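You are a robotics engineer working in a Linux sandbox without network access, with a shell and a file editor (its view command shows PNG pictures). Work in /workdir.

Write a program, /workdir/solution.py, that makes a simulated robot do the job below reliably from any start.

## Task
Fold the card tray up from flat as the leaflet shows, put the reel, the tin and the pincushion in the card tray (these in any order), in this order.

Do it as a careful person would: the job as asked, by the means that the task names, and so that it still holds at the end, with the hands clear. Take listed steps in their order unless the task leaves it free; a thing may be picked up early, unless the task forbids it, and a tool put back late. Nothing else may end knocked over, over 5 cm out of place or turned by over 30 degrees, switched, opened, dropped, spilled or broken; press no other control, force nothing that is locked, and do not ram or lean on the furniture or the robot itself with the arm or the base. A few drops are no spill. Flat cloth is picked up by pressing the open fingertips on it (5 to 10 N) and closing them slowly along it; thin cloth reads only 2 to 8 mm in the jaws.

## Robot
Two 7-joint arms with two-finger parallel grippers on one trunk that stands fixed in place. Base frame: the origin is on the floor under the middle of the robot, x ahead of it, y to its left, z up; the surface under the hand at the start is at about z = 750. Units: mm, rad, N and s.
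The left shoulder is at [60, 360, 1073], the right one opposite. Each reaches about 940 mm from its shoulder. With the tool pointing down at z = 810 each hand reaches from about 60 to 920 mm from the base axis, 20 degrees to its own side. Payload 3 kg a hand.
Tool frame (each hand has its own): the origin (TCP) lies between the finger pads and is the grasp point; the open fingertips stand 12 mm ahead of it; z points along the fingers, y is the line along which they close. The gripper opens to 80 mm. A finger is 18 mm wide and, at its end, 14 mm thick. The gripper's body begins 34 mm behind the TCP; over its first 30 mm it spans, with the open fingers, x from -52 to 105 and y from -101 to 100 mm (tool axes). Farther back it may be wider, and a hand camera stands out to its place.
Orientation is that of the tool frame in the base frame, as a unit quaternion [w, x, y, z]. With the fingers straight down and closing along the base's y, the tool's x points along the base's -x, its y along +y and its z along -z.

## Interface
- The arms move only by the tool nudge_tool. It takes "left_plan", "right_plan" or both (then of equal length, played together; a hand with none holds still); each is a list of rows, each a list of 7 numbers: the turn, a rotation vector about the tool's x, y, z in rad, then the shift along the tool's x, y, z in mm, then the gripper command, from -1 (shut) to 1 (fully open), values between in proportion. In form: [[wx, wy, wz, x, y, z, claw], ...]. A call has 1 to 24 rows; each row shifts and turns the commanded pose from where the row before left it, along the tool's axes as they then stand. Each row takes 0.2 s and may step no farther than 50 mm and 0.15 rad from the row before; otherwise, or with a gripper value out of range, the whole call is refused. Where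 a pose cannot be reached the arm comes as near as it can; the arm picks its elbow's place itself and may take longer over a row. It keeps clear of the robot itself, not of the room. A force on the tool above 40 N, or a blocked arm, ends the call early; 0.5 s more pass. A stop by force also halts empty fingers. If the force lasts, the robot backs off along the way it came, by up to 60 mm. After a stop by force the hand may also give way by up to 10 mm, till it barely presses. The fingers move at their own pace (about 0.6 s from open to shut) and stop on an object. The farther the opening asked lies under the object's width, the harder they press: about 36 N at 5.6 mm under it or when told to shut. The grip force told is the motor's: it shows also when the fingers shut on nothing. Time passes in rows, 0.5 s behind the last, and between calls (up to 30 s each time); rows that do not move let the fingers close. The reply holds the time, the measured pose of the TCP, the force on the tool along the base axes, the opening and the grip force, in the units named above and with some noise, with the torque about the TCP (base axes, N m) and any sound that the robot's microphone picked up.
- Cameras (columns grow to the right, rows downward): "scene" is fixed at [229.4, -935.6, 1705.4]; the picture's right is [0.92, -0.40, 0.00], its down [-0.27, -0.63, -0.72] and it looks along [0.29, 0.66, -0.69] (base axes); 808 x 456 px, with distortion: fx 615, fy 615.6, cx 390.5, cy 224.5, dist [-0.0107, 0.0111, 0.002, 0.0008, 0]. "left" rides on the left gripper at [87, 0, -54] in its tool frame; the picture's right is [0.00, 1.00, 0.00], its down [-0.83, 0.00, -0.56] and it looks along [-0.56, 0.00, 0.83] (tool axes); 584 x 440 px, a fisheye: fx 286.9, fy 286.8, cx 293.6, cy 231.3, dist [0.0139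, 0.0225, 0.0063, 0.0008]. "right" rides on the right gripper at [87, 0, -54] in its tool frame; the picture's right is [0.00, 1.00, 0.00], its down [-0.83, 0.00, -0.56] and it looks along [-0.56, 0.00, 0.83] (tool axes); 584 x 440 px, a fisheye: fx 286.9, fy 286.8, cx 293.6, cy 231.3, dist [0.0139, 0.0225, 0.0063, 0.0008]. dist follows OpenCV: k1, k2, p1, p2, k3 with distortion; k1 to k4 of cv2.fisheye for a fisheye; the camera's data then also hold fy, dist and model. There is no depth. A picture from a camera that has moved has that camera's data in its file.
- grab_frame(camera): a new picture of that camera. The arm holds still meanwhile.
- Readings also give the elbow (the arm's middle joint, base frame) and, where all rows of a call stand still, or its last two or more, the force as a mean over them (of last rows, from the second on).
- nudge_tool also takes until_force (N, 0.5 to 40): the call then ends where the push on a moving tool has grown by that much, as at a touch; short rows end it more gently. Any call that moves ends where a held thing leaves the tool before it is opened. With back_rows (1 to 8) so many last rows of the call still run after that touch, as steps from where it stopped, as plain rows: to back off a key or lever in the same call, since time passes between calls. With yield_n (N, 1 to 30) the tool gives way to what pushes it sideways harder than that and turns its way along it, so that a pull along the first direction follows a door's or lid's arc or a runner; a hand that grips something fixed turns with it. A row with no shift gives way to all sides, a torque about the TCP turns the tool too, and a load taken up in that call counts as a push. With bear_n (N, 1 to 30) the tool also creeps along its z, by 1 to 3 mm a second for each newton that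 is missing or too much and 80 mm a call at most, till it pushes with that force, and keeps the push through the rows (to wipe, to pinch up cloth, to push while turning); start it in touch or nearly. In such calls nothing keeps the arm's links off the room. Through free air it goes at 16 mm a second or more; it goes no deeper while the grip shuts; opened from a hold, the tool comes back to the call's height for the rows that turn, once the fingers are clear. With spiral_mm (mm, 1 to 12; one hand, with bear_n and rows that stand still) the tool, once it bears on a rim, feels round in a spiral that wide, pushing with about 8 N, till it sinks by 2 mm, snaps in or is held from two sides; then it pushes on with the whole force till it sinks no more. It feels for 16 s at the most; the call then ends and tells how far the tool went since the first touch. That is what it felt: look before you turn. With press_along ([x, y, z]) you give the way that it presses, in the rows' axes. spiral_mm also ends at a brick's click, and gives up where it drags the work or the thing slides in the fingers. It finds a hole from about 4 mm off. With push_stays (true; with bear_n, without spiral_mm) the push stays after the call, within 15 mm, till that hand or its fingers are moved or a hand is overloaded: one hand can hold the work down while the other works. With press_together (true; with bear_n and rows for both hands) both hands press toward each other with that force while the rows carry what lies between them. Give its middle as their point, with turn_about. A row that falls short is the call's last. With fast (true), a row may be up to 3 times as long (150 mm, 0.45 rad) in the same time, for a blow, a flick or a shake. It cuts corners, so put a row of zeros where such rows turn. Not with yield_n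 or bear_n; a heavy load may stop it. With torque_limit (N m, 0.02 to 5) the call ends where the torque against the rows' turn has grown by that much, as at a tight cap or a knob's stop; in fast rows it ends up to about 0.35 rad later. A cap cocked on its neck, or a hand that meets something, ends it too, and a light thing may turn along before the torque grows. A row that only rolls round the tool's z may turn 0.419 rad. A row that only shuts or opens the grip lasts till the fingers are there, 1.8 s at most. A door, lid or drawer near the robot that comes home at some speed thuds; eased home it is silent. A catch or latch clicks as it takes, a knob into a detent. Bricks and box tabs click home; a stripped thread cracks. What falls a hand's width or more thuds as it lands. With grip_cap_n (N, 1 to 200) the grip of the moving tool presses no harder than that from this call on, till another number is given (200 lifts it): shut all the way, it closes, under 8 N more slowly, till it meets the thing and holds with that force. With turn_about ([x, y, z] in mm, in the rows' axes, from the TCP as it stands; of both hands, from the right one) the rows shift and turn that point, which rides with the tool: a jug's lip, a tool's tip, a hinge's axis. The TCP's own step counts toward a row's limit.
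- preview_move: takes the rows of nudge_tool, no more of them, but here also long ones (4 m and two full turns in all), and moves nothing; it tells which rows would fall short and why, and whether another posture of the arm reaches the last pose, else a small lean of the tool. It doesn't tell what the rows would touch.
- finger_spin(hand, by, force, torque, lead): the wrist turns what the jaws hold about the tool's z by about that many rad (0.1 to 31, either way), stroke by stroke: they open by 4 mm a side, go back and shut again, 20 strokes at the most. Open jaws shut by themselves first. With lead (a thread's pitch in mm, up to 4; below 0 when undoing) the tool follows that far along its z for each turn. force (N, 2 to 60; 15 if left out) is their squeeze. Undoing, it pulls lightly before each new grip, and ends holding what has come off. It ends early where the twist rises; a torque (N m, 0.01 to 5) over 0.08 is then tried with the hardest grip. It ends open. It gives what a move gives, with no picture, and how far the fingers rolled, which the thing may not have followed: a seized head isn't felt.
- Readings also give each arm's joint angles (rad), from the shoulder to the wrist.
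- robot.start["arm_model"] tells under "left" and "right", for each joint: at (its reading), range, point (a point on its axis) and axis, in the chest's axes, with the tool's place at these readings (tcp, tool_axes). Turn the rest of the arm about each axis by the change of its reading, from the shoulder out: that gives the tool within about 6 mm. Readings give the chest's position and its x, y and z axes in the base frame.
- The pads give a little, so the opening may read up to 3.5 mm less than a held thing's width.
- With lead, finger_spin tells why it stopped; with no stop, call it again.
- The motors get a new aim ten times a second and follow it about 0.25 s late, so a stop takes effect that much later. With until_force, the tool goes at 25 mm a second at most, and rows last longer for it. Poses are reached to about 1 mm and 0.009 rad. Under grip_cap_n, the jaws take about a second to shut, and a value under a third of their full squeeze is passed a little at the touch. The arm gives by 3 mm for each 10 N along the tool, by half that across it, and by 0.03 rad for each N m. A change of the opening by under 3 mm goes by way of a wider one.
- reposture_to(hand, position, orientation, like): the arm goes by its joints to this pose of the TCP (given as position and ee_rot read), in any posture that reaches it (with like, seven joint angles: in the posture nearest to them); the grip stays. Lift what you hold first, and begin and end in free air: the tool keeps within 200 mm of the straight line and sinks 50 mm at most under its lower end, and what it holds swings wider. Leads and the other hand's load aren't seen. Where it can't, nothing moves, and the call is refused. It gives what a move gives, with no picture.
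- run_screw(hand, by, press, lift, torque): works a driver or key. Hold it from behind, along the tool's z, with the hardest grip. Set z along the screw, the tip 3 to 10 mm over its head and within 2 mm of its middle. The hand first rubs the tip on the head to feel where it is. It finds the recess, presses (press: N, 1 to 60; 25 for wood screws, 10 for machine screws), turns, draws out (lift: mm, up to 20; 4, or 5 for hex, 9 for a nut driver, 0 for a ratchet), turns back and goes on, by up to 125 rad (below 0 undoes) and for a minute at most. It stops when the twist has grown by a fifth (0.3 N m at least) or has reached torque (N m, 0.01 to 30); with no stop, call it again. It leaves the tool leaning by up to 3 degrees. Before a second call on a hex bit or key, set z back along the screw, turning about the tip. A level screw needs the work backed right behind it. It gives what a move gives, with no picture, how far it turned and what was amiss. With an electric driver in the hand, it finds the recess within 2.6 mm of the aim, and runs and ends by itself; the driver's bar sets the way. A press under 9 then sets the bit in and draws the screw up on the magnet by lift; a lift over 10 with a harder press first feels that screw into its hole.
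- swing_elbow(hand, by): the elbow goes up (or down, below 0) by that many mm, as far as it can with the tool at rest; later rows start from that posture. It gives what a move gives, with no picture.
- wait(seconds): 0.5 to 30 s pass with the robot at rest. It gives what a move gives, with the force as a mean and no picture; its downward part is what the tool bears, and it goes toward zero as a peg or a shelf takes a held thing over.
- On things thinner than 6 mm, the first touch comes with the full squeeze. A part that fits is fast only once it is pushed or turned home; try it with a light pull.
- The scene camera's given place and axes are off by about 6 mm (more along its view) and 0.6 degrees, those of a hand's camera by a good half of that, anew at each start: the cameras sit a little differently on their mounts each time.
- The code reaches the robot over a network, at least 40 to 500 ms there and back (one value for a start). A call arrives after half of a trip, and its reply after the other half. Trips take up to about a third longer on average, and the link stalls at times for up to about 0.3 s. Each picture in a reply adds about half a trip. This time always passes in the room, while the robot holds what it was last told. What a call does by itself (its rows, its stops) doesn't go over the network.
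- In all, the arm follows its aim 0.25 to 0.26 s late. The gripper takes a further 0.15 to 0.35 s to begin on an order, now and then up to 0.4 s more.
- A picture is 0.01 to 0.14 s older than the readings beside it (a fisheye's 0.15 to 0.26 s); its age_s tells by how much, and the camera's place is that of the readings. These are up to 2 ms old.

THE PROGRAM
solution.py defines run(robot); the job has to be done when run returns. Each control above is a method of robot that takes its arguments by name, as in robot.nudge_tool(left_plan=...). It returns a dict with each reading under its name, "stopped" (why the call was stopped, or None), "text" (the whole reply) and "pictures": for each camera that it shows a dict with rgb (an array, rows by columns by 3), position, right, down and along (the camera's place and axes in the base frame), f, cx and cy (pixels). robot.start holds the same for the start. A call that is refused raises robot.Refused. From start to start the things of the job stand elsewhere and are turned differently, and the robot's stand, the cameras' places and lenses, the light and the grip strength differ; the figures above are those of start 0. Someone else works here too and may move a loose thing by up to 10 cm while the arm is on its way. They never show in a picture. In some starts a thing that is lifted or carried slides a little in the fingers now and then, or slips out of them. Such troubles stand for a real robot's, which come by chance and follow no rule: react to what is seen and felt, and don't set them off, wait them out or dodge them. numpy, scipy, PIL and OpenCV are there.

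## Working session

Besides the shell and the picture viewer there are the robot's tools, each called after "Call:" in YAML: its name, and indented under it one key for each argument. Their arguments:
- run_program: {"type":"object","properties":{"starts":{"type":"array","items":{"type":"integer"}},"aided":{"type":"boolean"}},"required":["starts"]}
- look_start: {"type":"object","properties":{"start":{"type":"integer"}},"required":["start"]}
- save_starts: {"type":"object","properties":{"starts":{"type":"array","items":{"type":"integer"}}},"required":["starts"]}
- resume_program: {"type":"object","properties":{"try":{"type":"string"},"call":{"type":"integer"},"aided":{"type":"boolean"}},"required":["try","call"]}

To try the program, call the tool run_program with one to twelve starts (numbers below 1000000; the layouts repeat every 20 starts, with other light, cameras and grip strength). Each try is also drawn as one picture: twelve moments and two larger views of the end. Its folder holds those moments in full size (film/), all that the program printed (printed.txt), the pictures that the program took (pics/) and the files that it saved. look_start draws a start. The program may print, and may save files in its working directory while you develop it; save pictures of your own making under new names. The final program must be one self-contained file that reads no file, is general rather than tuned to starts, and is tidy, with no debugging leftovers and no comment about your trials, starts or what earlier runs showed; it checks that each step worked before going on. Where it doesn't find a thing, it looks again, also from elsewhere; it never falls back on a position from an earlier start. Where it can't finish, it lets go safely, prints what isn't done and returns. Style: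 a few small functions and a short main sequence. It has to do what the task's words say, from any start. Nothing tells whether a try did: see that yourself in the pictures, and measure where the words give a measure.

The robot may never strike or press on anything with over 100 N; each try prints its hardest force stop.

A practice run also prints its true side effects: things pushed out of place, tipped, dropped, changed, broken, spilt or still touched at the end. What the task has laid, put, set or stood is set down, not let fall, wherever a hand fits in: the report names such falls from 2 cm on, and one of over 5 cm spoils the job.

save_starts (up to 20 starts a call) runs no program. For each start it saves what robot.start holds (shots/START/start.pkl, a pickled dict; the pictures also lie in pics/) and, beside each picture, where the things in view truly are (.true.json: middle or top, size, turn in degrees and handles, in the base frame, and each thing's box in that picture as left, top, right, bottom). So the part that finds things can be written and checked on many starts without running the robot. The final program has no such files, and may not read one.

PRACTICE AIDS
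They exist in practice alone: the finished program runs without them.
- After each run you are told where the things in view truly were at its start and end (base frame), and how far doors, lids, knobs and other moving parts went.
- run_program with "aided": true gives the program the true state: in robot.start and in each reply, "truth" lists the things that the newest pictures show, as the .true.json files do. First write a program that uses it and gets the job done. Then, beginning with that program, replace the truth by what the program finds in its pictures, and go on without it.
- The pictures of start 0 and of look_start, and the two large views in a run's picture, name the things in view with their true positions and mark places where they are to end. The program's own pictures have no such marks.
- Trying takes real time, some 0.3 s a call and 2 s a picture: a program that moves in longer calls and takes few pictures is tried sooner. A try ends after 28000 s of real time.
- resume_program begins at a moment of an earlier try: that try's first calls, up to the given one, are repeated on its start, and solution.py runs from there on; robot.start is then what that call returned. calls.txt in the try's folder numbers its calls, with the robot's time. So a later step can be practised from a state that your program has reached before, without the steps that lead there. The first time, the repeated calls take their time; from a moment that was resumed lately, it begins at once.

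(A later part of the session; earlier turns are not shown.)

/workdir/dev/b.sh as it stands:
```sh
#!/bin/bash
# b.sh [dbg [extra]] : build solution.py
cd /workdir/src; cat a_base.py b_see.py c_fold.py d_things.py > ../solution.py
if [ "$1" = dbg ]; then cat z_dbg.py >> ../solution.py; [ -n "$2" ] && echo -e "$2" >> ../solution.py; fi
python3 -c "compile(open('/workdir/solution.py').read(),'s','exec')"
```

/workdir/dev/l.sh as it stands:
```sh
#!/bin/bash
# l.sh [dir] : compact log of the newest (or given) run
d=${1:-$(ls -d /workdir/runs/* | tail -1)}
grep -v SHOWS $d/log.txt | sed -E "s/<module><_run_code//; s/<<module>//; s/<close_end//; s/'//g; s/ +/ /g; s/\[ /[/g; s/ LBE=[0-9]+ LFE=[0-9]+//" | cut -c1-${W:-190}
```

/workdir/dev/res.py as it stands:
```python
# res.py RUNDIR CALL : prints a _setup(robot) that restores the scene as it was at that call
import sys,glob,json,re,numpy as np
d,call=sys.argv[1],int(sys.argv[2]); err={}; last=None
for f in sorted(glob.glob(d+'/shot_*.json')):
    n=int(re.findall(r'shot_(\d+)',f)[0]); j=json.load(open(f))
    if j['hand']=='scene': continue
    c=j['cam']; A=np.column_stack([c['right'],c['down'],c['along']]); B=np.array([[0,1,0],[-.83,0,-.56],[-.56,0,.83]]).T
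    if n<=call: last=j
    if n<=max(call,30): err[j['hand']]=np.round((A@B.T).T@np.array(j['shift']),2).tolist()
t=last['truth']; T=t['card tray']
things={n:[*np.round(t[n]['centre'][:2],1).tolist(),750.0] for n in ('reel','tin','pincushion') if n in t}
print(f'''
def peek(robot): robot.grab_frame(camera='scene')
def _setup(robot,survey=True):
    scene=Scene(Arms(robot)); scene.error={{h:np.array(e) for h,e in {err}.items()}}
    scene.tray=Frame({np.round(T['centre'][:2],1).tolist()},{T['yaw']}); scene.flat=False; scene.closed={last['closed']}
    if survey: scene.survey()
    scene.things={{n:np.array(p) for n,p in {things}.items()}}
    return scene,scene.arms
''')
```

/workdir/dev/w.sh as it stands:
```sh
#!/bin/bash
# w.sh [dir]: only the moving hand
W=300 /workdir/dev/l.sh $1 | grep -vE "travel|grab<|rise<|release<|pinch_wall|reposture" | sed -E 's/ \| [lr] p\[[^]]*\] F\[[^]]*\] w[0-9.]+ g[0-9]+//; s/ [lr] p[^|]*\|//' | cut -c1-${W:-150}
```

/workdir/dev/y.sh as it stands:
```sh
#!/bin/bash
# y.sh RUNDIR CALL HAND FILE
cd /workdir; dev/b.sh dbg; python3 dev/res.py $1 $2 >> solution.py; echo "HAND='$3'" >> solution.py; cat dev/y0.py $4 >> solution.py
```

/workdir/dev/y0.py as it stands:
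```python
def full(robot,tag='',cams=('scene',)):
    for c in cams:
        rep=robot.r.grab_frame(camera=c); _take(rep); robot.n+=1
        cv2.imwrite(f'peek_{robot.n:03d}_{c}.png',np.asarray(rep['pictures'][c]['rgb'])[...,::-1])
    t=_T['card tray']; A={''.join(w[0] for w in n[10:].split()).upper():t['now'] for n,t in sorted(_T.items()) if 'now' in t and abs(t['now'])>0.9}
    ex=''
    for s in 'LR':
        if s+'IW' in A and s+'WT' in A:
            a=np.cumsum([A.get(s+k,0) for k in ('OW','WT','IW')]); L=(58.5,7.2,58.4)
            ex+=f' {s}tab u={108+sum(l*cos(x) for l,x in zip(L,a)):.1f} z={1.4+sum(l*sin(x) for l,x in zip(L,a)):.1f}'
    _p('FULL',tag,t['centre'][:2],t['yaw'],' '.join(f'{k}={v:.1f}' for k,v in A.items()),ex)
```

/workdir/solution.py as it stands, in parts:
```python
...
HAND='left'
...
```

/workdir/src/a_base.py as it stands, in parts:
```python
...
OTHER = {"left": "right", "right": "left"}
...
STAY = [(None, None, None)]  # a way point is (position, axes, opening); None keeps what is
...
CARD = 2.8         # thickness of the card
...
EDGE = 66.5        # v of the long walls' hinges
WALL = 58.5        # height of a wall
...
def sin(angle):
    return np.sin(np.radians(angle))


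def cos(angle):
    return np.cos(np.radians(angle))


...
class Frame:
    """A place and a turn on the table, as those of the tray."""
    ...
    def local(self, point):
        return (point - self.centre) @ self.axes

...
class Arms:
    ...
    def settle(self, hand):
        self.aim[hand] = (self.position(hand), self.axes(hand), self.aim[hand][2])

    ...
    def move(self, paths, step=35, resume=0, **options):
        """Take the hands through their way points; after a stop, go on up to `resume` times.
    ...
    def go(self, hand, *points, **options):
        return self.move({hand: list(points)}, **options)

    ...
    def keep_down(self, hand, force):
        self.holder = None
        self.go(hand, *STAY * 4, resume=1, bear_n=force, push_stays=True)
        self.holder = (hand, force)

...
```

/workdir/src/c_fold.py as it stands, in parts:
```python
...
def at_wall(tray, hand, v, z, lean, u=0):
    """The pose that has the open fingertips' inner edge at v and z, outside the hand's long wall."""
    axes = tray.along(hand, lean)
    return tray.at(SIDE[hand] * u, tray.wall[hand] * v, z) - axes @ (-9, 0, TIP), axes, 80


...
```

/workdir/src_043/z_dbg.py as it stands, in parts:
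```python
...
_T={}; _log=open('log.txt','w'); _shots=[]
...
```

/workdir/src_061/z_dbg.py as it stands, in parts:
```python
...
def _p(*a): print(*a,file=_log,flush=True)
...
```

```bash
cd /workdir && W=200 dev/l.sh | grep -E "FULL|bear_n: 30|stopped" | sed -E 's/\| r p.*g[0-9]+//'; W=150 dev/w.sh runs/066_start6 | awk '/===== bend_wall/{c++} c==2' | head -70
```

```text
4 {bear_n: 30, push_stays: True} l* p[103.8 -2.5 28.9] F[-3.5 9.1 29.9] w9.4 g6  
FULL 30 N 8 [462.0, 100.0] 52.0 BW=91.5 LBE=107.5 LFE=90.9 RBE=89.7 RFE=89.7 RIW=111.6 ROW=90.0 RWT=68.4 Rtab u=101.3 z=4.2
10 {bear_n: 30, push_stays: True} l* p[104. -2.5 28.9] F[-2.4 9.6 29. ] w9.1 g3  
FULL 30 N 8.4 [462.0, 100.0] 52.0 BW=91.5 LBE=107.5 LFE=90.9 RBE=89.6 RFE=89.6 RIW=111.3 ROW=90.0 RWT=68.7 Rtab u=101.3 z=4.1
16 {bear_n: 30, push_stays: True} l* p[104. -2.7 28.8] F[-1.7 7.3 29.6] w9.3 g3  
FULL 30 N 8.8 [462.0, 100.0] 52.0 BW=91.5 LBE=107.4 LFE=90.8 RBE=89.6 RFE=89.6 RIW=111.1 ROW=90.0 RWT=68.9 Rtab u=101.3 z=4.1
20 l* p[103.9 -2.1 29.4] F[0.1 -0.6 0.4] w8.8 g33  [stopped in row 3 (right hand): the force on the tool passed its limit at 40 N (the readings are from
24 {bear_n: 30, push_stays: True} l* p[104. -2.8 28.9] F[-2.5 10.6 29.4] w9.4 g2  
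FULL 30 N 9.1 [462.0, 100.0] 51.0 BW=91.5 LBE=96.7 LFE=80.2 RBE=89.6 RFE=89.6 RIW=110.6 ROW=90.0 RWT=69.4 Rtab u=101.3 z=4.0
30 {bear_n: 30, push_stays: True} l* p[104.2 -3.2 28.8] F[-1.7 11.3 30. ] w24.6 g0  
FULL 30 N 9.4 [462.0, 100.0] 51.0 BW=91.5 LBE=96.9 LFE=80.2 RBE=89.6 RFE=89.6 RIW=108.7 ROW=89.8 RWT=71.1 Rtab u=101.0 z=3.9
36 {bear_n: 30, push_stays: True} l* p[103.9 -3.5 28.7] F[-1.8 8.2 29.2] w10.7 g0  
FULL 30 N 9.7 [462.0, 100.0] 51.0 BW=91.5 LBE=97.2 LFE=80.1 RBE=89.6 RFE=89.6 RIW=108.6 ROW=89.9 RWT=70.5 Rtab u=100.3 z=3.9
42 {bear_n: 30, push_stays: True} l* p[104. -3.4 28.7] F[-2.4 9.1 31.2] w10.2 g1  
FULL 30 N 10 [462.0, 100.0] 51.0 BW=91.5 LBE=97.2 LFE=80.1 RBE=89.6 RFE=89.6 RIW=108.9 ROW=89.9 RWT=70.6 Rtab u=100.7 z=3.9
48 {bear_n: 30, push_stays: True} l* p[103.5 -3.2 28.7] F[-0.7 8.4 32.1] w10.5 g0  
FULL 30 N 10.3 [462.0, 100.0] 51.0 BW=91.5 LBE=96.4 LFE=80.1 RBE=89.6 RFE=89.6 RIW=108.0 ROW=89.8 RWT=70.9 Rtab u=100.1 z=3.9
FULL end [462.0, 100.0] 51.0 BW=91.5 LBE=96.5 LFE=80.1 RBE=89.6 RFE=89.6 RIW=109.5 ROW=89.9 RWT=69.4 Rtab u=100.1 z=4.1
===== bend_wall [right] t 236.7 {reel: array([405.7, -534.3]), tin: array([765.7, -292.1]), pincushion: array([450.1, 274.1])}
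132 LOOK left BW=76 FW=24
 FIT 15 [538.6 43.4] 54.0 0.68 err [-0.9 -1.4] 0.0
 WALL right 24 0.83
 WALL left 75 0.27
134 come_to_walls<bend_wall l* p[0.8 121.5 79.8] F[0.3 -0.1 -0.6] w79.7 g0 | r* p[0.8 -144.3 82.7] F[-0.2 -0.1 0. ] w79.9 g0 
135 lower<bend_wall {until_force: 8} l* p[-0.3 118.5 37.8] F[0.2 -0.5 0. ] w79.7 g0 | r* p[0.9 -142.5 24.8] F[0.2 0.4 0.2] w79.9 g0 
136 bend_wall<fold_tray l* p[-1.5 78.9 27.5] F[0. 3.2 -0.2] w79.7 g0 | r* p[-1.5 -130.3 24.6] F[0. -3.9 -0.1] w79.9 g0 
137 bend_wall<fold_tray l* p[-0.7 79.8 21.2] F[0.5 4.8 -1.1] w79.7 g0 | r* p[-0.3 -96.3 55.5] F[0.1 -5.1 2.1] w79.9 g0 
138 bend_wall<fold_tray l* p[-0.8 84.3 20.5] F[0.1 16.2 2.1] w79.7 g0 | r* p[-0.9 -71.4 45.1] F[2. -16.5 3. ] w79.8 g0 
139 bend_wall<fold_tray l* p[-1.3 85.1 20.4] F[-2.2 18.8 1. ] w79.7 g0 | r* p[-1.7 -70.5 40.2] F[1.5 -20.6 2.6] w79.8 g0 
140 bend_wall<fold_tray l* p[-1.1 85.6 20.7] F[-1. 20.1 1.6] w79.7 g0 | r* p[-1.1 -64.7 36.3] F[1.2 -19.3 2. ] w79.8 g0 
141 bend_wall<fold_tray l* p[-0.9 84.7 21.1] F[0.1 17.5 2.4] w79.7 g0 | r* p[-1.4 -60.9 31.7] F[1.4 -17.3 0.7] w79.8 g0 
142 bend_wall<fold_tray l* p[-0.4 120.1 33. ] F[-0.2 0.2 -0.2] w79.7 g0 | r* p[-0. -125.6 44. ] F[0.2 0.3 0.1] w79.9 g0 
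143 bend_wall<fold_tray l* p[58.2 143.3 137.6] F[-0.2 0.3 -0.4] w79.7 g0 | r* p[-60.2 -147.7 136.7] F[-0.4 -0.1 -1. ] w79.9 g0 
146 LOOK left BW=79 FW=56 LBE=-1 RBE=-1
 FIT 15 [517.9 58.3] 53.5 0.64 err [-1.4 -0.9] -0.5
149 LOOK left BW=79 FW=56 LBE=-1 RBE=-1
 FIT 15 [517.6 58.2] 53.5 0.61 err [-1.7 -0.7] -0.5
 WALL right 59 0.78
 TROUBLE the long wall does not stand
154 LOOK left BW=79 FW=56 LBE=-1 RBE=-1
 FIT 15 [517.8 57.9] 53.5 0.62 err [-1.8 -1.1] -0.5
 WALL right 60 0.82
 WALL left 75 0.2
156 come_to_walls<bend_wall l* p[0.8 118. 85.9] F[1. 0.4 1.4] w79.7 g0 | r* p[-0.3 -140.8 81.7] F[-0.3 -0.2 0.6] w79.9 g0 
157 lower<bend_wall {until_force: 8} l* p[0.5 121.1 33.9] F[0.5 0.3 -0.8] w79.7 g0 | r* p[-0.8 -116.8 52.7] F[0.3 0.5 0.6] w79.9 g0 
158 bend_wall<fold_tray l* p[-1.2 79.3 29.3] F[-0.2 1. -0.7] w79.7 g0 | r* p[-0.3 -101.7 52.2] F[-0.9 -1.2 0. ] w79.9 g0 
159 bend_wall<fold_tray l* p[0.2 79.1 23. ] F[0.1 1.8 0.1] w79.7 g0 | r* p[0.3 -89.5 56.7] F[0.3 -1.5 0.6] w79.9 g0 
160 bend_wall<fold_tray l* p[0.3 82.8 22.1] F[2.6 12. 0.7] w79.7 g0 | r* p[0.1 -65.1 43.4] F[-1.1 -12.6 2.6] w79.9 g0 
161 bend_wall<fold_tray l* p[0.2 84.4 21.8] F[0. 15.4 1.4] w79.7 g0 | r* p[-0.1 -63.4 41.2] F[-1.7 -16.5 4. ] w79.9 g0 
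162 bend_wall<fold_tray l* p[-0.2 85.6 21.7] F[0.3 18.9 1.6] w79.7 g0 | r* p[-0.7 -62.5 37.8] F[1.6 -21.6 3.2] w79.9 g0 
163 bend_wall<fold_tray l* p[0.3 86.9 21.2] F[0.7 23.7 1.7] w79.7 g0 | r* p[-0.1 -61.3 33.8] F[-0.9 -25. 3.5] w79.9 g0 
164 bend_wall<fold_tray l* p[-0.5 121.6 31.6] F[-0.2 0.1 0.9] w79.7 g0 | r* p[-0.7 -122.6 44.4] F[0.3 -0.6 0.4] w79.9 g0 
165 bend_wall<fold_tray l* p[59.4 145. 140.6] F[0. 1. 0.5] w79.7 g0 | r* p[-60.7 -142.1 136.5] F[0.1 1.5 -0.1] w79.9 g0 
168 LOOK left BW=80 FW=56 LBE=-1 RBE=-1
 FIT 15 [493.9 75.6] 53.5 0.64 err [-1.1 -0.7] -0.5
171 LOOK left BW=80 FW=56 LBE=-1 RBE=-1
 FIT 15 [493.6 75.4] 53.6 0.64 err [-1.5 -0.7] -0.4
 WALL right 60 0.76
 TROUBLE the long wall does not stand
176 LOOK left BW=80 FW=56 LBE=-1 RBE=-1
 FIT 15 [493.5 75.2] 53.5 0.62 err [-1.7 -0.7] -0.5
===== set_aside [pincushion] t 319.3 {reel: array([405.7, -534.3]), tin: array([765.7, -292.1]), pincushion: array([450.1, 274.1])}
180 LOOK left BW=80 FW=56 LBE=-1 RBE=-1
183 LOOK left BW=80 FW=56 LBE=-1 RBE=-1
184 pick_up<set_aside l* p[133.6 149.5 75.1] F[1. 0.3 -0.3] w79.7 g0 
185 lower<pick_up {until_force: 8} l* p[134.1 147.4 22.1] F[0.6 1.6 1.8] w79.7 g0 
186 pick_up<set_aside l* p[134.1 147.5 22. ] F[0.6 0.4 -0.4] w45.9 g32 
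187 pick_up<set_aside l* p[133.7 147.6 36.4] F[0.6 0.9 -0.1] w45.9 g32 
188 carry<set_aside l* p[152.3 204.5 37.1] F[0.7 -0.3 -0.2] w45.9 g32 
189 set_down<set_aside {until_force: 3} l* p[153.7 204.6 22. ] F[0.1 -0.1 1. ] w45.9 g32 
190 set_down<set_aside l* p[153.7 204.6 22. ] F[0.2 0.7 0.1] w60.0 g0 
194 LOOK left BW=80 FW=56? LBE=-1
198 LOOK left BW=80 FW=56 LBE=-1
 FIT 15 [493.4 75.3] 53.5 0.6 err [-1.7 -0.5] -0.5
 WALL right 58 0.75
 WALL left 75 0.08
200 come_to_walls<bend_wall l* p[0.7 115.6 82.7] F[-0.2 -0. 0.3] w79.6 g0 | r* p[0.4 -140.2 82. ] F[1.3 -0.3 0.4] w79.9 g0 
201 lower<bend_wall {until_force: 8} l* p[0.4 122.5 34.9] F[0.3 0.2 -0.2] w79.6 g0 | r* p[-0.2 -118.1 50.6] F[-0.4 -0.3 0.2] w79.9 g0 
202 bend_wall<fold_tray l* p[1.5 81.8 29.8] F[1.4 2.2 -0.4] w79.6 g0 | r* p[-0.4 -102.2 49.7] F[0.2 -1. -0.1] w79.9 g0 
203 bend_wall<fold_tray l* p[0.7 81. 23.6] F[-0.2 1.8 0.2] w79.6 g0 | r* p[0.1 -89.2 55.2] F[0.4 -1.6 0.1] w79.9 g0 
204 bend_wall<fold_tray l* p[0.7 83.3 23.3] F[0.9 7.8 0.6] w79.6 g0 | r* p[-0.5 -61.6 42.6] F[-0.1 -9.1 2.8] w79.9 g0 
205 bend_wall<fold_tray l* p[0.9 83.9 23.2] F[1.2 8.8 1.3] w79.6 g0 | r* p[0. -59.2 38.6] F[-0.6 -11.9 3.6] w79.9 g0 
206 bend_wall<fold_tray l* p[1.1 84.8 22.8] F[1.6 11.6 0.6] w79.6 g0 | r* p[0. -56.5 35.3] F[-1.4 -13.9 2.7] w79.9 g0 
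207 bend_wall<fold_tray l* p[0.7 84. 23.4] F[0.3 10.5 0.6] w79.6 g0 | r* p[-0.8 -52.1 31.3] F[-0.5 -11.8 3.6] w79.9 g0 
208 bend_wall<fold_tray l* p[0.4 122.3 34.7] F[-0.1 -0.6 -0.2] w79.6 g0 | r* p[0.6 -122.3 42.6] F[-1. 0.4 -0.2] w79.9 g0 
209 bend_wall<fold_tray l* p[59.2 146.5 135. ] F[-0.3 -0.2 -0.5] w79.6 g0 | r* p[-59.1 -143.1 135.6] F[-0.9 -0.8 0.6] w79.9 g0 
212 LOOK left BW=80 FW=56
 FIT 15 [470.4 94.2] 52.9 0.63 err [-1.8 -0.6] -0.1
```

```bash
cd /workdir && cat > dev/y1.py <<'EOF'
ALL=('scene','left','right')
def _run0(robot):
    scene,arms=_setup(robot,False); hand=HAND; tray=scene.tray; other=OTHER[hand]
    arms.aim[hand]=(arms.aim[hand][0],arms.aim[hand][1],0)
    arms.aim[other]=(*arms.aim[other][:2],48)
    arms.holder=(other,10)
    full(robot,'start',ALL)
    def press(w):
        arms.go(hand, (None, None, 14), *STAY, resume=2,grip_cap_n=200)
        arms.go(hand, (None, None, w), *STAY*2, resume=2)
        arms.go(hand,*STAY*5,bear_n=15)
        arms.go(hand,*STAY*5,bear_n=30,push_stays=True)
        full(robot,f'30 N {w}',ALL)
        arms.go(hand,*STAY*5,bear_n=2)
        return arms.heard.count('click')>=2
    if press(9): return
    arms.keep_down(other,20)
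    if press(9): return
    arms.go(other,(None,None,40),*STAY*2); arms.keep_down(other,20)
    if press(9): return
    full(robot,'end')
EOF
dev/y.sh runs/066_start6 331 left dev/y1.py
```

```text
(no output)
```

Call:
resume_program:
  try: "066_start6"
  call: 331
  aided: true

```text
start 6: the program ran to its end; ended at 662 s after 32 calls; force stops 0; side effects: kit tray left front ear is still touched; kit tray left back ear is still touched; kit tray right side is still touched; kit tray right inner is still touched; kit tray right roll is still touched; picture: runs/072_start6/film.png
truly, at the start (base frame, mm): card tray middle [565.0, -183.0, 751.0], turned 83.0 degrees; reel middle [411.0, -426.0, 774.0], turned 41.0 degrees; card tray inside top [561.0, -182.0, 753.0], turned 83.0 degrees; tin middle [771.0, -293.0, 764.0], turned 165.0 degrees; pincushion middle [507.0, 211.0, 767.0], turned -177.0 degrees; card tray right inner wall middle [590.0, 17.0, 751.0], turned to 0.0 degrees (shut 90.0, open 0.0); card tray right wall top middle [586.0, -14.0, 751.0], turned to 0.0 degrees (shut 90.0, open 0.0); card tray left inner wall middle [539.0, -383.0, 751.0], turned to 0.0 degrees (shut 90.0, open 0.0); card tray left wall top middle [543.0, -351.0, 751.0], turned to 0.0 degrees (shut 90.0, open 0.0); card tray right outer wall middle [582.0, -47.0, 751.0], turned to 0.0 degrees (shut 90.0, open 0.0); card tray left back ear middle [454.0, -305.0, 751.0], turned to 0.0 degrees (shut 90.0, open 0.0); card tray left outer wall middle [547.0, -319.0, 751.0], turned to 0.0 degrees (shut 90.0, open 0.0); card tray right front ear middle [675.0, -61.0, 751.0], turned to 0.0 degrees (shut 90.0, open 0.0); card tray right back ear middle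 [488.0, -37.0, 751.0], turned to 0.0 degrees (shut 90.0, open 0.0); leaflet middle [869.0, -8.0, 883.0], turned -96.0 degrees; card tray left front ear middle [641.0, -328.0, 751.0], turned to 0.0 degrees (shut 90.0, open 0.0)
truly, at the end (base frame, mm): card tray middle [462.0, 100.0, 751.0], turned 52.0 degrees; reel middle [407.0, -532.0, 774.0], turned 41.0 degrees; card tray inside top [459.0, 102.0, 753.0], turned 52.0 degrees; tin middle [771.0, -293.0, 764.0], turned 165.0 degrees; card tray right outer wall middle [530.0, 185.0, 781.0], turned to 90.1 degrees (shut 90.0, open 0.0); card tray right inner wall middle [526.0, 180.0, 783.0], turned to 111.9 degrees (shut 90.0, open 0.0); card tray right wall top middle [528.0, 182.0, 811.0], turned to 68.0 degrees (shut 90.0, open 0.0); card tray right back ear middle [500.0, 205.0, 778.0], turned to 89.7 degrees (shut 90.0, open 0.0); card tray right front ear middle [556.0, 160.0, 778.0], turned to 89.7 degrees (shut 90.0, open 0.0); card tray left back ear middle [373.0, 47.0, 778.0], turned to 106.4 degrees (shut 90.0, open 0.0); card tray left front ear middle [426.0, -4.0, 778.0], turned to 91.3 degrees (shut 90.0, open 0.0); card tray left outer wall middle [377.0, -8.0, 752.0], turned to 0.4 degrees (shut 90.0, open 0.0); card tray left wall top middle [357.0, -33.0, 752.0], turned to 0.0 degrees (shut 90.0, open 0.0); card tray left inner wall middle [337.0, -58.0, 752.0], turned to 0.0 degrees (shut 90.0, open 0.0); card tray back wall middle [411.0, 141.0, 781.0], turned to 91.5 degrees (shut 90.0, open 0.0); card tray front wall middle [514.0, 59.0, 781.0], turned to 91.5 degrees (shut 90.0, open 0.0)
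truly, parts that move: card tray right inner wall turns from 90 (shut) to 0 (open) degrees: 0 at the start, 0 to 116.6 on the way, 111.9 at the end; card tray right wall top turns from 90 (shut) to 0 (open) degrees: 0 at the start, 0 to 69.4 on the way, 68 at the end; card tray left inner wall turns from 90 (shut) to 0 (open) degrees: 0 at the start, 0 to 0 on the way, 0 at the end; card tray left wall top turns from 90 (shut) to 0 (open) degrees: 0 at the start, 0 to 0 on the way, 0 at the end; card tray right outer wall turns from 90 (shut) to 0 (open) degrees: 0 at the start, 0 to 90.3 on the way, 90.1 at the end; card tray left back ear turns from 90 (shut) to 0 (open) degrees: 0 at the start, 0 to 108.2 on the way, 106.4 at the end; card tray left outer wall turns from 90 (shut) to 0 (open) degrees: 0 at the start, 0 to 0.5 on the way, 0.4 at the end; card tray right front ear turns from 90 (shut) to 0 (open) degrees: 0 at the start, 0 to 89.8 on the way, 89.7 at the end
```

```bash
cd /workdir && W=200 dev/l.sh; ls runs/072_start6
```

```text
FULL start [462.0, 100.0] 52.0 BW=91.5 FW=91.5 LBE=107.5 LFE=91.1 RBE=89.7 RFE=89.7 RIW=112.3 ROW=90.1 RWT=67.7 Rtab u=101.3 z=4.2
4 press {grip_cap_n: 200} l* p[103.9 -2.1 29.3] F[-0.8 -0.8 3.2] w14.4 g1 | r p[-100. -1.8 66.6] F[-0.5 -0.5 9.9] w48.2 g0 
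5 press l* p[103.8 -2. 29.3] F[-0.3 -1.5 3.9] w9.6 g1 | r p[-100. -1.8 66.6] F[-0.9 -0. 10.5] w48.2 g0 
6 press {bear_n: 15} l* p[103.8 -2.3 29. ] F[-1.7 3.5 14.7] w9.6 g0 | r p[-100. -1.8 66.6] F[0. -0.9 8. ] w48.2 g0 
7 press {bear_n: 30, push_stays: True} l* p[103.9 -2.6 28.8] F[-3.4 9.3 29.1] w9.7 g1 | r p[-100. -1.8 66.6] F[0.7 -0.9 10.2] w48.2 g0 
FULL 30 N 9 [462.0, 100.0] 52.0 BW=91.5 FW=91.5 LBE=107.5 LFE=90.9 RBE=89.6 RFE=89.6 RIW=110.2 ROW=89.9 RWT=69.4 Rtab u=100.9 z=4.0
11 press {bear_n: 2} l* p[103.8 -1.8 29.3] F[-0.1 0.8 -0.4] w9.5 g2 | r p[-99.8 -1.8 66.6] F[-0. 0.2 9.2] w48.2 g0 
12 keep_down {bear_n: 20, push_stays: True} l p[103.7 -1.8 29.3] F[0.4 0.1 0. ] w9.5 g2 | r* p[-99.6 -1.8 66.1] F[-3.5 -0.2 18.5] w48.2 g0 
13 press {grip_cap_n: 200} l* p[103.6 -1.9 29.4] F[-0.9 -1.1 1.6] w13.6 g0 | r p[-99.5 -1.8 66.1] F[-2.1 0.5 20.2] w48.2 g0 
14 press l* p[103.5 -1.6 29.7] F[-0.9 -0.5 1. ] w23.1 g0 | r p[-99.3 -1.8 66.1] F[-2. 0.3 19.8] w48.2 g0 [stopped in row 3 (left hand): the held thing left the tool; the commanded pose is now the meas
15 press l* p[104. -1.7 29.7] F[-0.3 3.1 3.8] w9.1 g2 | r p[-99.3 -1.8 66.1] F[-1.7 0.3 21.1] w48.2 g0 
16 press {bear_n: 15} l* p[103.9 -2.1 29.2] F[-0.8 5.9 14.8] w9.2 g2 | r p[-99.2 -1.9 66.2] F[-1. 0.3 19.3] w48.2 g0 
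17 press {bear_n: 30, push_stays: True} l* p[104. -2.4 28.9] F[-3.3 11.6 29. ] w9.7 g2 | r p[-99.2 -1.9 66.2] F[-0.8 -1. 19. ] w48.2 g0 
FULL 30 N 9 [462.0, 100.0] 52.0 BW=91.5 FW=91.5 LBE=108.2 LFE=91.8 RBE=89.6 RFE=89.6 RIW=110.8 ROW=90.0 RWT=69.0 Rtab u=101.1 z=4.1
21 press {bear_n: 2} l* p[103.9 -2.3 29.1] F[0.6 1.9 2.2] w9.9 g3 | r p[-99. -1.9 66.2] F[-1.5 0.9 19.9] w48.2 g0 
22 l p[103.9 -2.4 29.1] F[1. 1.2 2.8] w9.8 g2 | r* p[-99.2 -1.7 65.8] F[-1.8 0.4 19.5] w40.6 g1 
23 keep_down {bear_n: 20, push_stays: True} l p[104. -2.5 29.2] F[0.6 1.7 2.7] w9.8 g3 | r* p[-99. -1.7 65.7] F[-2. 0.3 20.6] w40.7 g0 
24 press {grip_cap_n: 200} l* p[104.1 -2.4 29.3] F[1.1 1.9 3.3] w13.9 g1 | r p[-98.9 -1.8 65.7] F[-1.4 0.4 20.7] w40.7 g1 
25 press l* p[104.1 -2.4 29.3] F[0.6 -1.1 2. ] w9.3 g4 | r p[-98.8 -1.7 65.7] F[-0.9 1. 19.8] w40.7 g1 
26 press {bear_n: 15} l* p[104.3 -2.5 29. ] F[-0.3 1.8 13.9] w9.3 g4 | r p[-98.8 -1.7 65.8] F[-1.5 0.6 19.1] w40.7 g0 
27 press {bear_n: 30, push_stays: True} l* p[104.3 -2.8 28.8] F[-1. 8.5 29.1] w9.3 g4 | r p[-98.8 -1.7 65.8] F[-0.3 -1. 19.1] w40.2 g0 
FULL 30 N 9 [462.0, 100.0] 52.0 BW=91.5 FW=91.5 LBE=106.3 LFE=91.2 RBE=89.7 RFE=89.7 RIW=111.4 ROW=90.0 RWT=68.5 Rtab u=101.2 z=4.1
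31 press {bear_n: 2} l* p[104.3 -2.5 29. ] F[1.6 -2.5 2.1] w9.3 g5 | r p[-98.7 -1.8 65.7] F[-0.9 -0.8 19.4] w40.2 g1 
FULL end [462.0, 100.0] 52.0 BW=91.5 FW=91.5 LBE=106.4 LFE=91.2 RBE=89.7 RFE=89.7 RIW=111.9 ROW=90.0 RWT=68.1 Rtab u=101.3 z=4.2
calls.txt
film
film.png
joints.txt
log.txt
peek_001_scene.png
peek_002_left.png
peek_003_right.png
peek_008_scene.png
peek_009_left.png
peek_010_right.png
peek_018_scene.png
peek_019_left.png
peek_020_right.png
peek_028_scene.png
peek_029_left.png
peek_030_right.png
peek_032_scene.png
pics
printed.txt
solution.py
```

```bash
cd /workdir && cat > dev/y1.py <<'EOF'
ALL=('scene','right')
def _run0(robot):
    scene,arms=_setup(robot,False); hand=HAND; tray=scene.tray; other=OTHER[hand]
    arms.aim[hand]=(arms.aim[hand][0],arms.aim[hand][1],0)
    arms.aim[other]=(*arms.aim[other][:2],48)
    arms.holder=(other,10)
    def press(w):
        arms.go(hand, (None, None, 14), *STAY, resume=2,grip_cap_n=200)
        arms.go(hand, (None, None, w), *STAY*2, resume=2)
        arms.go(hand,*STAY*5,bear_n=15)
        arms.go(hand,*STAY*5,bear_n=30,push_stays=True)
        full(robot,f'30 N {w}',ALL)
        arms.go(hand,*STAY*5,bear_n=2)
        return arms.heard.count('click')>=2
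    for w in (51.5,55,58.5):
        arms.go(other,(None,None,w),*STAY*2); arms.keep_down(other,6)
        if press(9): return
    full(robot,'end')
EOF
dev/y.sh runs/066_start6 331 left dev/y1.py; python3 -c "
import cv2,numpy as np
a=[cv2.resize(cv2.imread('/workdir/runs/072_start6/peek_0%s.png'%n),None,fx=1.3,fy=1.3) for n in ('09_left','10_right')]
cv2.imwrite('/workdir/dev/v.png',np.hstack(a))"
```

```text
(no output)
```

Call:
resume_program:
  try: "066_start6"
  call: 331
  aided: true

```text
start 6: the program ran to its end; ended at 638 s after 9 calls; force stops 0; side effects: kit tray left front ear is still touched; kit tray left back ear is still touched; kit tray right side is still touched; kit tray right inner is still touched; kit tray right roll is still touched; picture: runs/073_start6/film.png
truly, at the start (base frame, mm): card tray middle [565.0, -183.0, 751.0], turned 83.0 degrees; reel middle [411.0, -426.0, 774.0], turned 41.0 degrees; card tray inside top [561.0, -182.0, 753.0], turned 83.0 degrees; tin middle [771.0, -293.0, 764.0], turned 165.0 degrees; pincushion middle [507.0, 211.0, 767.0], turned -177.0 degrees; card tray right inner wall middle [590.0, 17.0, 751.0], turned to 0.0 degrees (shut 90.0, open 0.0); card tray right wall top middle [586.0, -14.0, 751.0], turned to 0.0 degrees (shut 90.0, open 0.0); card tray left inner wall middle [539.0, -383.0, 751.0], turned to 0.0 degrees (shut 90.0, open 0.0); card tray left wall top middle [543.0, -351.0, 751.0], turned to 0.0 degrees (shut 90.0, open 0.0); card tray right outer wall middle [582.0, -47.0, 751.0], turned to 0.0 degrees (shut 90.0, open 0.0); card tray left back ear middle [454.0, -305.0, 751.0], turned to 0.0 degrees (shut 90.0, open 0.0); card tray left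 outer wall middle [547.0, -319.0, 751.0], turned to 0.0 degrees (shut 90.0, open 0.0); card tray right front ear middle [675.0, -61.0, 751.0], turned to 0.0 degrees (shut 90.0, open 0.0); card tray right back ear middle [488.0, -37.0, 751.0], turned to 0.0 degrees (shut 90.0, open 0.0); leaflet middle [869.0, -8.0, 883.0], turned -96.0 degrees; card tray left front ear middle [641.0, -328.0, 751.0], turned to 0.0 degrees (shut 90.0, open 0.0)
truly, at the end (base frame, mm): card tray middle [462.0, 100.0, 751.0], turned 52.0 degrees; reel middle [407.0, -532.0, 774.0], turned 41.0 degrees; card tray inside top [459.0, 103.0, 753.0], turned 52.0 degrees; tin middle [771.0, -293.0, 764.0], turned 165.0 degrees; card tray right outer wall middle [529.0, 185.0, 781.0], turned to 89.6 degrees (shut 90.0, open 0.0); card tray right inner wall middle [525.0, 180.0, 781.0], turned to 90.8 degrees (shut 90.0, open 0.0); card tray right wall top middle [527.0, 183.0, 810.0], turned to 89.6 degrees (shut 90.0, open 0.0); card tray right back ear middle [499.0, 205.0, 779.0], turned to 89.6 degrees (shut 90.0, open 0.0); card tray right front ear middle [556.0, 160.0, 779.0], turned to 89.6 degrees (shut 90.0, open 0.0); card tray left back ear middle [373.0, 48.0, 779.0], turned to 106.5 degrees (shut 90.0, open 0.0); card tray left front ear middle [425.0, -5.0, 779.0], turned to 89.3 degrees (shut 90.0, open 0.0); card tray left outer wall middle [377.0, -8.0, 752.0], turned to 0.4 degrees (shut 90.0, open 0.0); card tray left wall top middle [357.0, -33.0, 752.0], turned to 0.0 degrees (shut 90.0, open 0.0); card tray left inner wall middle [337.0, -58.0, 752.0], turned to 0.0 degrees (shut 90.0, open 0.0); card tray back wall middle [410.0, 141.0, 781.0], turned to 91.3 degrees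 (shut 90.0, open 0.0); card tray front wall middle [514.0, 59.0, 781.0], turned to 90.9 degrees (shut 90.0, open 0.0)
truly, parts that move: card tray right inner wall turns from 90 (shut) to 0 (open) degrees: 0 at the start, 0 to 112.9 on the way, 90.8 at the end; card tray right wall top turns from 90 (shut) to 0 (open) degrees: 0 at the start, 0 to 89.6 on the way, 89.6 at the end; card tray left inner wall turns from 90 (shut) to 0 (open) degrees: 0 at the start, 0 to 0 on the way, 0 at the end; card tray left wall top turns from 90 (shut) to 0 (open) degrees: 0 at the start, 0 to 0 on the way, 0 at the end; card tray right outer wall turns from 90 (shut) to 0 (open) degrees: 0 at the start, 0 to 90.1 on the way, 89.6 at the end; card tray left back ear turns from 90 (shut) to 0 (open) degrees: 0 at the start, 0 to 109 on the way, 106.5 at the end; card tray left outer wall turns from 90 (shut) to 0 (open) degrees: 0 at the start, 0 to 0.5 on the way, 0.4 at the end; card tray right front ear turns from 90 (shut) to 0 (open) degrees: 0 at the start, 0 to 89.7 on the way, 89.6 at the end
```

```bash
cd /workdir && W=200 dev/l.sh
```

```text
1 l p[103.8 -2.1 29.2] F[-0.9 -1.7 2.8] w9.4 g6 | r* p[-99.5 -1.9 66.7] F[2.1 -0.1 9.2] w50.1 g0 
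2 keep_down {bear_n: 6, push_stays: True} l p[103.8 -2.1 29.2] F[-0.5 -0.2 3. ] w9.4 g5 | r* p[-100.1 -2.1 66.9] F[1.1 0.6 6.4] w50.3 g0 
3 press {grip_cap_n: 200} l* p[104. -2. 29.3] F[-0.2 -0.8 3.5] w14.1 g0 | r p[-100.3 -2.2 67.1] F[0.9 0.7 6.3] w51.0 g0 
4 press l* p[103.8 -1.8 29.3] F[-0.5 -0.3 2.8] w9.4 g2 | r p[-100.3 -2.2 67.1] F[1.3 -0. 6.3] w51.0 g0 
5 press {bear_n: 15} l* p[103.8 -2.1 28. ] F[-1.6 4.7 14.6] w9.4 g2 | r p[-100.3 -2.2 67.1] F[1.1 -0.9 6.1] w50.7 g0 
6 press {bear_n: 30, push_stays: True} l* p[104. -2.4 26.6] F[-4.8 8.1 28.6] w9.6 g3 | r p[-100.5 -2.3 67.1] F[1.1 -1.3 5.7] w50.7 g0 [heard: click, click]
FULL 30 N 9 [462.0, 100.0] 52.0 BW=91.3 FW=90.9 LBE=106.5 LFE=89.3 RBE=89.6 RFE=89.6 RIW=90.8 ROW=89.6 RWT=89.6 Rtab u=101.2 z=1.6
9 press {bear_n: 2} l* p[104.1 -2. 26.8] F[-0.1 0.3 1.3] w9.7 g3 | r p[-100.5 -2.3 67.1] F[-1. -0.2 6.4] w50.7 g0 
```

View /workdir/dev/v.png

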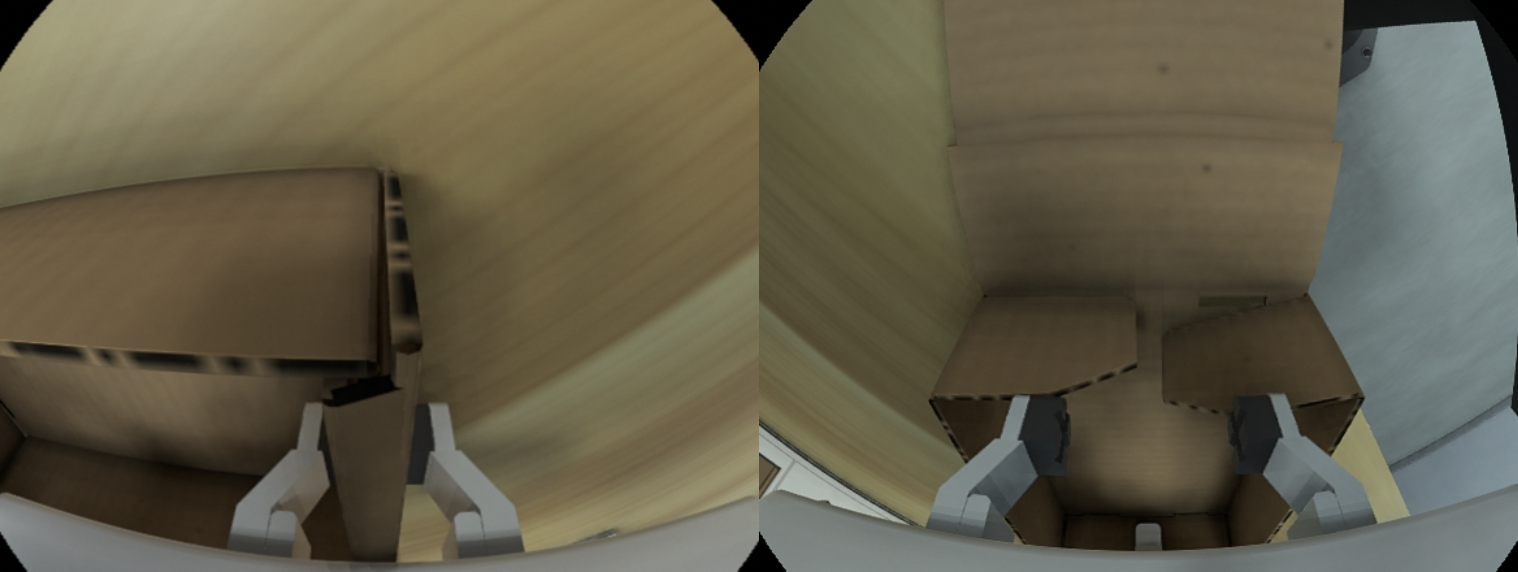

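```bash
cd /workdir && for s in 6 5 3 4; do echo "## $s"; W=150 dev/l.sh runs/066_start$s | awk '/===== bend_wall/{c++} /===== fold_ears/{c=9} c==1||c==2' | grep -E "bend_wall<fold|LOOK|FIT" | sed 's/bend_wall<fold_tray//; s/ w[0-9.]* g[0-9]*//g' | awk -v s=$s '{if(s==6||NR>11) print}' | head -$([ $s = 6 ] && echo 13 || echo 14) | grep -v "^ FIT" ; done; W=150 dev/l.sh runs/066_start6 | awk '/===== bend_wall/{c++} /===== fold_ears/{c=9} c==2' | tail -16 | sed 's/bend_wall<fold_tray//; s/ w[0-9.]* g[0-9]*//g'
```

```text
## 6
114 LOOK left BW=18 FW=25
118  l* p[0.3 129.3 21.2] F[1.2 6.6 2. ] | r* p[-0.1 -129.8 19.4] F[-1.1 -5.1 1.2] 
119  l* p[0.2 93.3 57.4] F[0.7 3.8 2.3] | r* p[0.1 -130.5 20.1] F[-0.1 -6.4 3.4] 
120  l* p[0.7 59.5 43.8] F[-0.5 3.2 3.4] | r* p[0.1 -129.4 19.6] F[-0.5 -4.9 0.7] 
121  l* p[1.1 55.2 40.3] F[-1.2 3.1 4. ] | r* p[0.2 -129.2 19.5] F[-0.3 -5. 1.9] 
122  l* p[1.1 52. 37.4] F[-1.2 1.7 6.5] | r* p[0.2 -129. 19.5] F[0.3 -4.6 1.7] 
123  l* p[1. 49.6 35.1] F[-1.3 4.5 10.2] | r* p[0.3 -129. 19.6] F[0.7 -4.1 1.7] 
124  l* p[0.3 124.2 46.5] F[0.4 0.3 0.3] | r* p[1.2 -141.5 18.2] F[-0.8 0.8 -0.5] 
125  l* p[62.3 145.4 138.1] F[-0. -1.1 -0.5] | r* p[-61.6 -142.7 141.4] F[-0.3 -0.8 0.6] 
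129 LOOK left BW=76 FW=24
132 LOOK left BW=76 FW=24
## 5
165 LOOK left BW=75 FW=24
169  l* p[-0.5 80.4 30.2] F[0.5 3.7 -1.4] | r* p[-0.7 -128. 27.4] F[-0. -3.8 -0.4] 
170  l* p[-0.2 80.7 23.6] F[-0.1 4.3 -1.6] | r* p[-0.1 -95.1 58.9] F[-0.3 -5.9 1.4] 
171  l* p[-0.3 80.6 24.1] F[-0.1 5.5 -0.4] | r* p[-0. -62. 44.4] F[0.3 -5.5 0.2] 
172  l* p[-0.6 80.5 24.2] F[-0.6 5.8 -0.1] | r* p[-0.7 -58.2 40.5] F[0.2 -4.5 2.5] 
173  l* p[-0.4 80.2 24.4] F[-0.1 4. 0.4] | r* p[-0.1 -53.5 37.1] F[-1.2 -3.3 2.2] 
174  l* p[-0.4 80.2 24.4] F[0.6 4.6 0.4] | r* p[-0.4 -51.5 35.1] F[-2.5 -4.4 7. ] 
175  l* p[-1. 120.9 36.1] F[0.4 0.5 0.4] | r* p[-0.1 -124.1 45.3] F[0.3 -0.6 0. ] 
176  l* p[59.3 144.5 138.7] F[0.5 -0.2 1.9] | r* p[-60.6 -142.7 138. ] F[-0.5 0.2 0.1] 
180 LOOK left BW=75 FW=74 LFE=-1 RFE=-1
## 3
111 LOOK left BW=26 FW=76
115  l* p[0.8 80.9 28.2] F[-0.7 3.6 0.3] | r* p[0.7 -126.8 29.3] F[-0.1 -4.1 1. ] 
116  l* p[0.6 80.6 22.4] F[-0.4 3.3 0.2] | r* p[0.1 -94. 57.6] F[-0.4 -4.7 2.5] 
117  l* p[0.9 80.3 22.3] F[0.2 3.6 0.3] | r* p[0.6 -60. 44.5] F[-1.6 -2. 3.6] 
118  l* p[0.9 80.3 22.3] F[0.4 4. -0.1] | r* p[0.4 -55.6 41.2] F[-1.3 -1.4 4.7] 
119  l* p[0.9 80.2 22.4] F[1. 3.9 0.3] | r* p[0.7 -53.1 37.8] F[-0.5 -1.6 5.6] 
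120  l* p[0.8 80.1 22.4] F[1. 4.5 -0.4] | r* p[0.7 -51.1 36.3] F[-1. -3.2 8.6] 
121  l* p[0.4 122. 34.9] F[0.3 0.3 -0.5] | r* p[0.8 -122.9 44.8] F[-0.3 0.6 -0.7] 
122  l* p[62.7 144.8 138.2] F[-1.1 -0.3 -0.4] | r* p[-58.6 -145.5 136. ] F[-0. -0.6 -0.5] 
125 LOOK left BW=75 FW=76 LBE=-1 RBE=-1
## 4
131 LOOK left BW=26 FW=77 LFE=-1 RFE=-1
135  l* p[-0.6 79.4 30.6] F[-0.3 3.1 -0.2] | r* p[0.4 -128. 28.6] F[-1.1 -4.3 1.2] 
136  l* p[0. 80. 24.] F[-0.2 5.2 0.8] | r* p[0.2 -94.3 57.8] F[-0.1 -4.6 -0.2] 
137  l* p[0.2 79.8 24.1] F[-0.2 4.4 0.8] | r* p[0.9 -60.3 44.1] F[-1.9 -3.2 3. ] 
138  l* p[0.2 79.8 24.1] F[1. 2.4 1.5] | r* p[0.7 -56.2 41.3] F[0.9 -1.5 4.9] 
139  l* p[0.1 79.6 24.1] F[-0. 3.7 0.4] | r* p[0.8 -52.6 36.7] F[1. -1.8 5.4] 
140  l* p[0.1 79.6 24.2] F[0.9 3.4 1.4] | r* p[0.7 -50.7 35.4] F[0.1 -4. 8.5] 
141  l* p[0.2 120.1 36.1] F[0.2 0.6 -0.3] | r* p[-0. -124.2 45. ] F[0.9 -0.4 -0.5] 
142  l* p[61.1 144.4 139.1] F[-0.4 -0.1 -0.5] | r* p[-61. -143.9 138.4] F[0.8 0.9 0.3] 
145 LOOK left BW=77 FW=77 LBE=-1 LFE=-1 RBE=-1 RFE=-1
222 come_to_walls<bend_wall l* p[-2. 118.2 83.5] F[0.5 -1.4 -0.1] | r* p[-2.1 -139.8 84.2] F[-0.2 0.5 0.2] 
223 lower<bend_wall {until_force: 8} l* p[0.4 119.9 34.1] F[0.6 0.2 0.7] | r* p[1.5 -118.9 52.3] F[0.4 -0.2 0.2] 
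224  l* p[-0.4 77.8 30.5] F[0.2 1.5 0.1] | r* p[1.8 -103.1 53.2] F[-0.2 -0.9 0.5] 
225  l* p[-0.2 77.8 23.4] F[-0.6 0.1 0.1] | r* p[1.2 -93.6 55.9] F[-0.1 -0.7 0.5] 
226  l* p[-0.4 79.4 23.4] F[0.2 4.8 0.3] | r* p[-0.2 -59.3 43.7] F[0.2 -5.7 1.5] 
227  l* p[-0.5 79.4 23.3] F[-0.9 5.5 1.1] | r* p[-0.3 -55.8 39. ] F[0. -4.9 0.3] 
228  l* p[-0.4 79.4 23.4] F[-0.3 5.3 1.6] | r* p[-0.7 -53. 36.6] F[-0.9 -5.3 2. ] 
229  l* p[-0.2 79.5 23.4] F[0.7 4.8 1. ] | r* p[0.1 -50.5 34.7] F[-2.6 -6.6 6.6] 
230  l* p[-0.1 119.9 35.2] F[0.1 -0.3 0.2] | r* p[-0.8 -122.3 46.6] F[-0. 0.7 1.2] 
231  l* p[60.7 142.6 138.5] F[-0.6 -0.8 -1.4] | r* p[-59.6 -143.3 138.7] F[0.2 -1. -0.4] 
232 travel<look l* p[1.1 0.4 200.8] F[-0.9 0.3 -0.7] | r* p[-280.3 -207.4 230. ] F[0.9 -0.7 0.3] 
233 reposture left [0.18, 0.0, 0.4, 2.41, 0.0, 0.73, -0.07] -> [0.18, 0.0, 0.4, 2.41, 0.0, 0.72, -0.07] err [-0.3 0.4 -0.2] dt 1.6 
234 grab<look l* p[0.2 0.4 199.8] F[-1. 0.5 0.7] | r p[-280.2 -207.5 229.8] F[-0. 0.7 -0.2] 
235 LOOK left BW=80 FW=77
 FIT 15 [458.9 101.1] 52.9 0.63 err [-1.6 -1. ] -0.1
 WALL right 78 0.71
```

```bash
cd /workdir && cat > dev/y1.py <<'EOF'
def _run0(robot):
    scene,arms=_setup(robot,False); hand=HAND; other=OTHER[hand]; tray=scene.tray=Frame((538.6,43.4),54.0); rest=24
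    def on_wall(angle, clear=0):
        lean, below = np.interp(angle, (72, 120), (0, 25)), np.interp(angle, (50, 75, 135), (10, 13, 20))
        slope, bite = max(angle, 90 - lean), np.interp(angle - rest, (0, 25), (3.5, 0))
        v = EDGE + WALL * cos(angle) + CARD / 2 * sin(angle) - below * cos(slope)
        z = CARD / 2 * (1 - cos(angle)) + WALL * sin(angle) - below * sin(slope)
        return at_wall(tray, hand, v - bite + clear, max(z, 3), lean)
    arms.aim[hand]=on_wall(75); arms.aim[hand]=(arms.aim[hand][0],arms.aim[hand][1],80)
    arms.settle(hand); arms.settle(other)
    _p('aim',tray.local(on_wall(75)[0]),tray.local(at_wall(tray,other,66,15,20)[0]))
    full(robot,'75'); _p(_T['card tray'])
    for a in (85,95,105,115,125):
        arms.move({hand: [on_wall(a)] + STAY * 2, other: STAY}, step=5)
        _p('aim',tray.local(on_wall(a)[0])); full(robot,a,('scene',hand)); _p(_T['card tray']['centre'],_T['card tray']['tilt'])
EOF
dev/y.sh runs/066_start6 137 right dev/y1.py
```

```text
(no output)
```

Call:
resume_program:
  try: "066_start6"
  call: 137
  aided: true

```text
start 6: the program ran to its end; ended at 267 s after 16 calls; force stops 0; side effects: kit tray front is still touched; kit tray back is still touched; picture: runs/074_start6/film.png
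truly, at the start (base frame, mm): card tray middle [565.0, -183.0, 751.0], turned 83.0 degrees; reel middle [411.0, -426.0, 774.0], turned 41.0 degrees; card tray inside top [561.0, -182.0, 753.0], turned 83.0 degrees; tin middle [771.0, -293.0, 764.0], turned 165.0 degrees; pincushion middle [507.0, 211.0, 767.0], turned -177.0 degrees; card tray right inner wall middle [590.0, 17.0, 751.0], turned to 0.0 degrees (shut 90.0, open 0.0); card tray right wall top middle [586.0, -14.0, 751.0], turned to 0.0 degrees (shut 90.0, open 0.0); card tray left inner wall middle [539.0, -383.0, 751.0], turned to 0.0 degrees (shut 90.0, open 0.0); card tray left wall top middle [543.0, -351.0, 751.0], turned to 0.0 degrees (shut 90.0, open 0.0); card tray right outer wall middle [582.0, -47.0, 751.0], turned to 0.0 degrees (shut 90.0, open 0.0); card tray left back ear middle [454.0, -305.0, 751.0], turned to 0.0 degrees (shut 90.0, open 0.0); card tray left outer wall middle [547.0, -319.0, 751.0], turned to 0.0 degrees (shut 90.0, open 0.0); card tray right front ear middle [675.0, -61.0, 751.0], turned to 0.0 degrees (shut 90.0, open 0.0); card tray right back ear middle [488.0, -37.0, 751.0], turned to 0.0 degrees (shut 90.0, open 0.0); leaflet middle [869.0, -8.0, 883.0], turned -96.0 degrees; card tray left front ear middle [641.0, -328.0, 751.0], turned to 0.0 degrees (shut 90.0, open 0.0)
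truly, at the end (base frame, mm): card tray middle [528.0, 52.0, 765.0], turned 54.0 degrees; card tray inside top [524.0, 55.0, 766.0], turned 54.0 degrees; tin middle [771.0, -293.0, 764.0], turned 165.0 degrees; pincushion middle [449.0, 271.0, 767.0], turned -177.0 degrees; card tray front wall middle [588.0, 8.0, 806.0], turned to 59.0 degrees (shut 90.0, open 0.0); card tray back wall middle [489.0, 81.0, 775.0], turned to 136.8 degrees (shut 90.0, open 0.0); card tray left front ear middle [508.0, -101.0, 804.0], turned to 0.0 degrees (shut 90.0, open 0.0); card tray left back ear middle [408.0, -27.0, 775.0], turned to -3.0 degrees (shut 90.0, open 0.0); card tray right front ear middle [667.0, 117.0, 805.0], turned to 0.0 degrees (shut 90.0, open 0.0); card tray right back ear middle [566.0, 190.0, 775.0], turned to -2.7 degrees (shut 90.0, open 0.0); card tray left outer wall middle [447.0, -59.0, 765.0], turned to 1.0 degrees (shut 90.0, open 0.0); card tray right outer wall middle [609.0, 163.0, 765.0], turned to 0.2 degrees (shut 90.0, open 0.0); card tray left wall top middle [427.0, -85.0, 766.0], turned to -0.0 degrees (shut 90.0, open 0.0); card tray right wall top middle [628.0, 189.0, 765.0], turned to 0.0 degrees (shut 90.0, open 0.0); card tray left inner wall middle [409.0, -111.0, 766.0], turned to -0.0 degrees (shut 90.0, open 0.0); card tray right inner wall middle [646.0, 215.0, 765.0], turned to 0.0 degrees (shut 90.0, open 0.0)
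truly, parts that move: card tray right inner wall turns from 90 (shut) to 0 (open) degrees: 0 at the start, 0 to 0 on the way, 0 at the end; card tray right wall top turns from 90 (shut) to 0 (open) degrees: 0 at the start, 0 to 0 on the way, 0 at the end; card tray left inner wall turns from 90 (shut) to 0 (open) degrees: 0 at the start, 0 to 0 on the way, -0 at the end; card tray left wall top turns from 90 (shut) to 0 (open) degrees: 0 at the start, 0 to 0 on the way, -0 at the end; card tray right outer wall turns from 90 (shut) to 0 (open) degrees: 0 at the start, 0 to 0.2 on the way, 0.2 at the end; card tray left back ear turns from 90 (shut) to 0 (open) degrees: 0 at the start, -4.9 to 5.4 on the way, -3 at the end; card tray left outer wall turns from 90 (shut) to 0 (open) degrees: 0 at the start, 0 to 1.2 on the way, 1 at the end; card tray right front ear turns from 90 (shut) to 0 (open) degrees: 0 at the start, 0 to 0 on the way, 0 at the end
```

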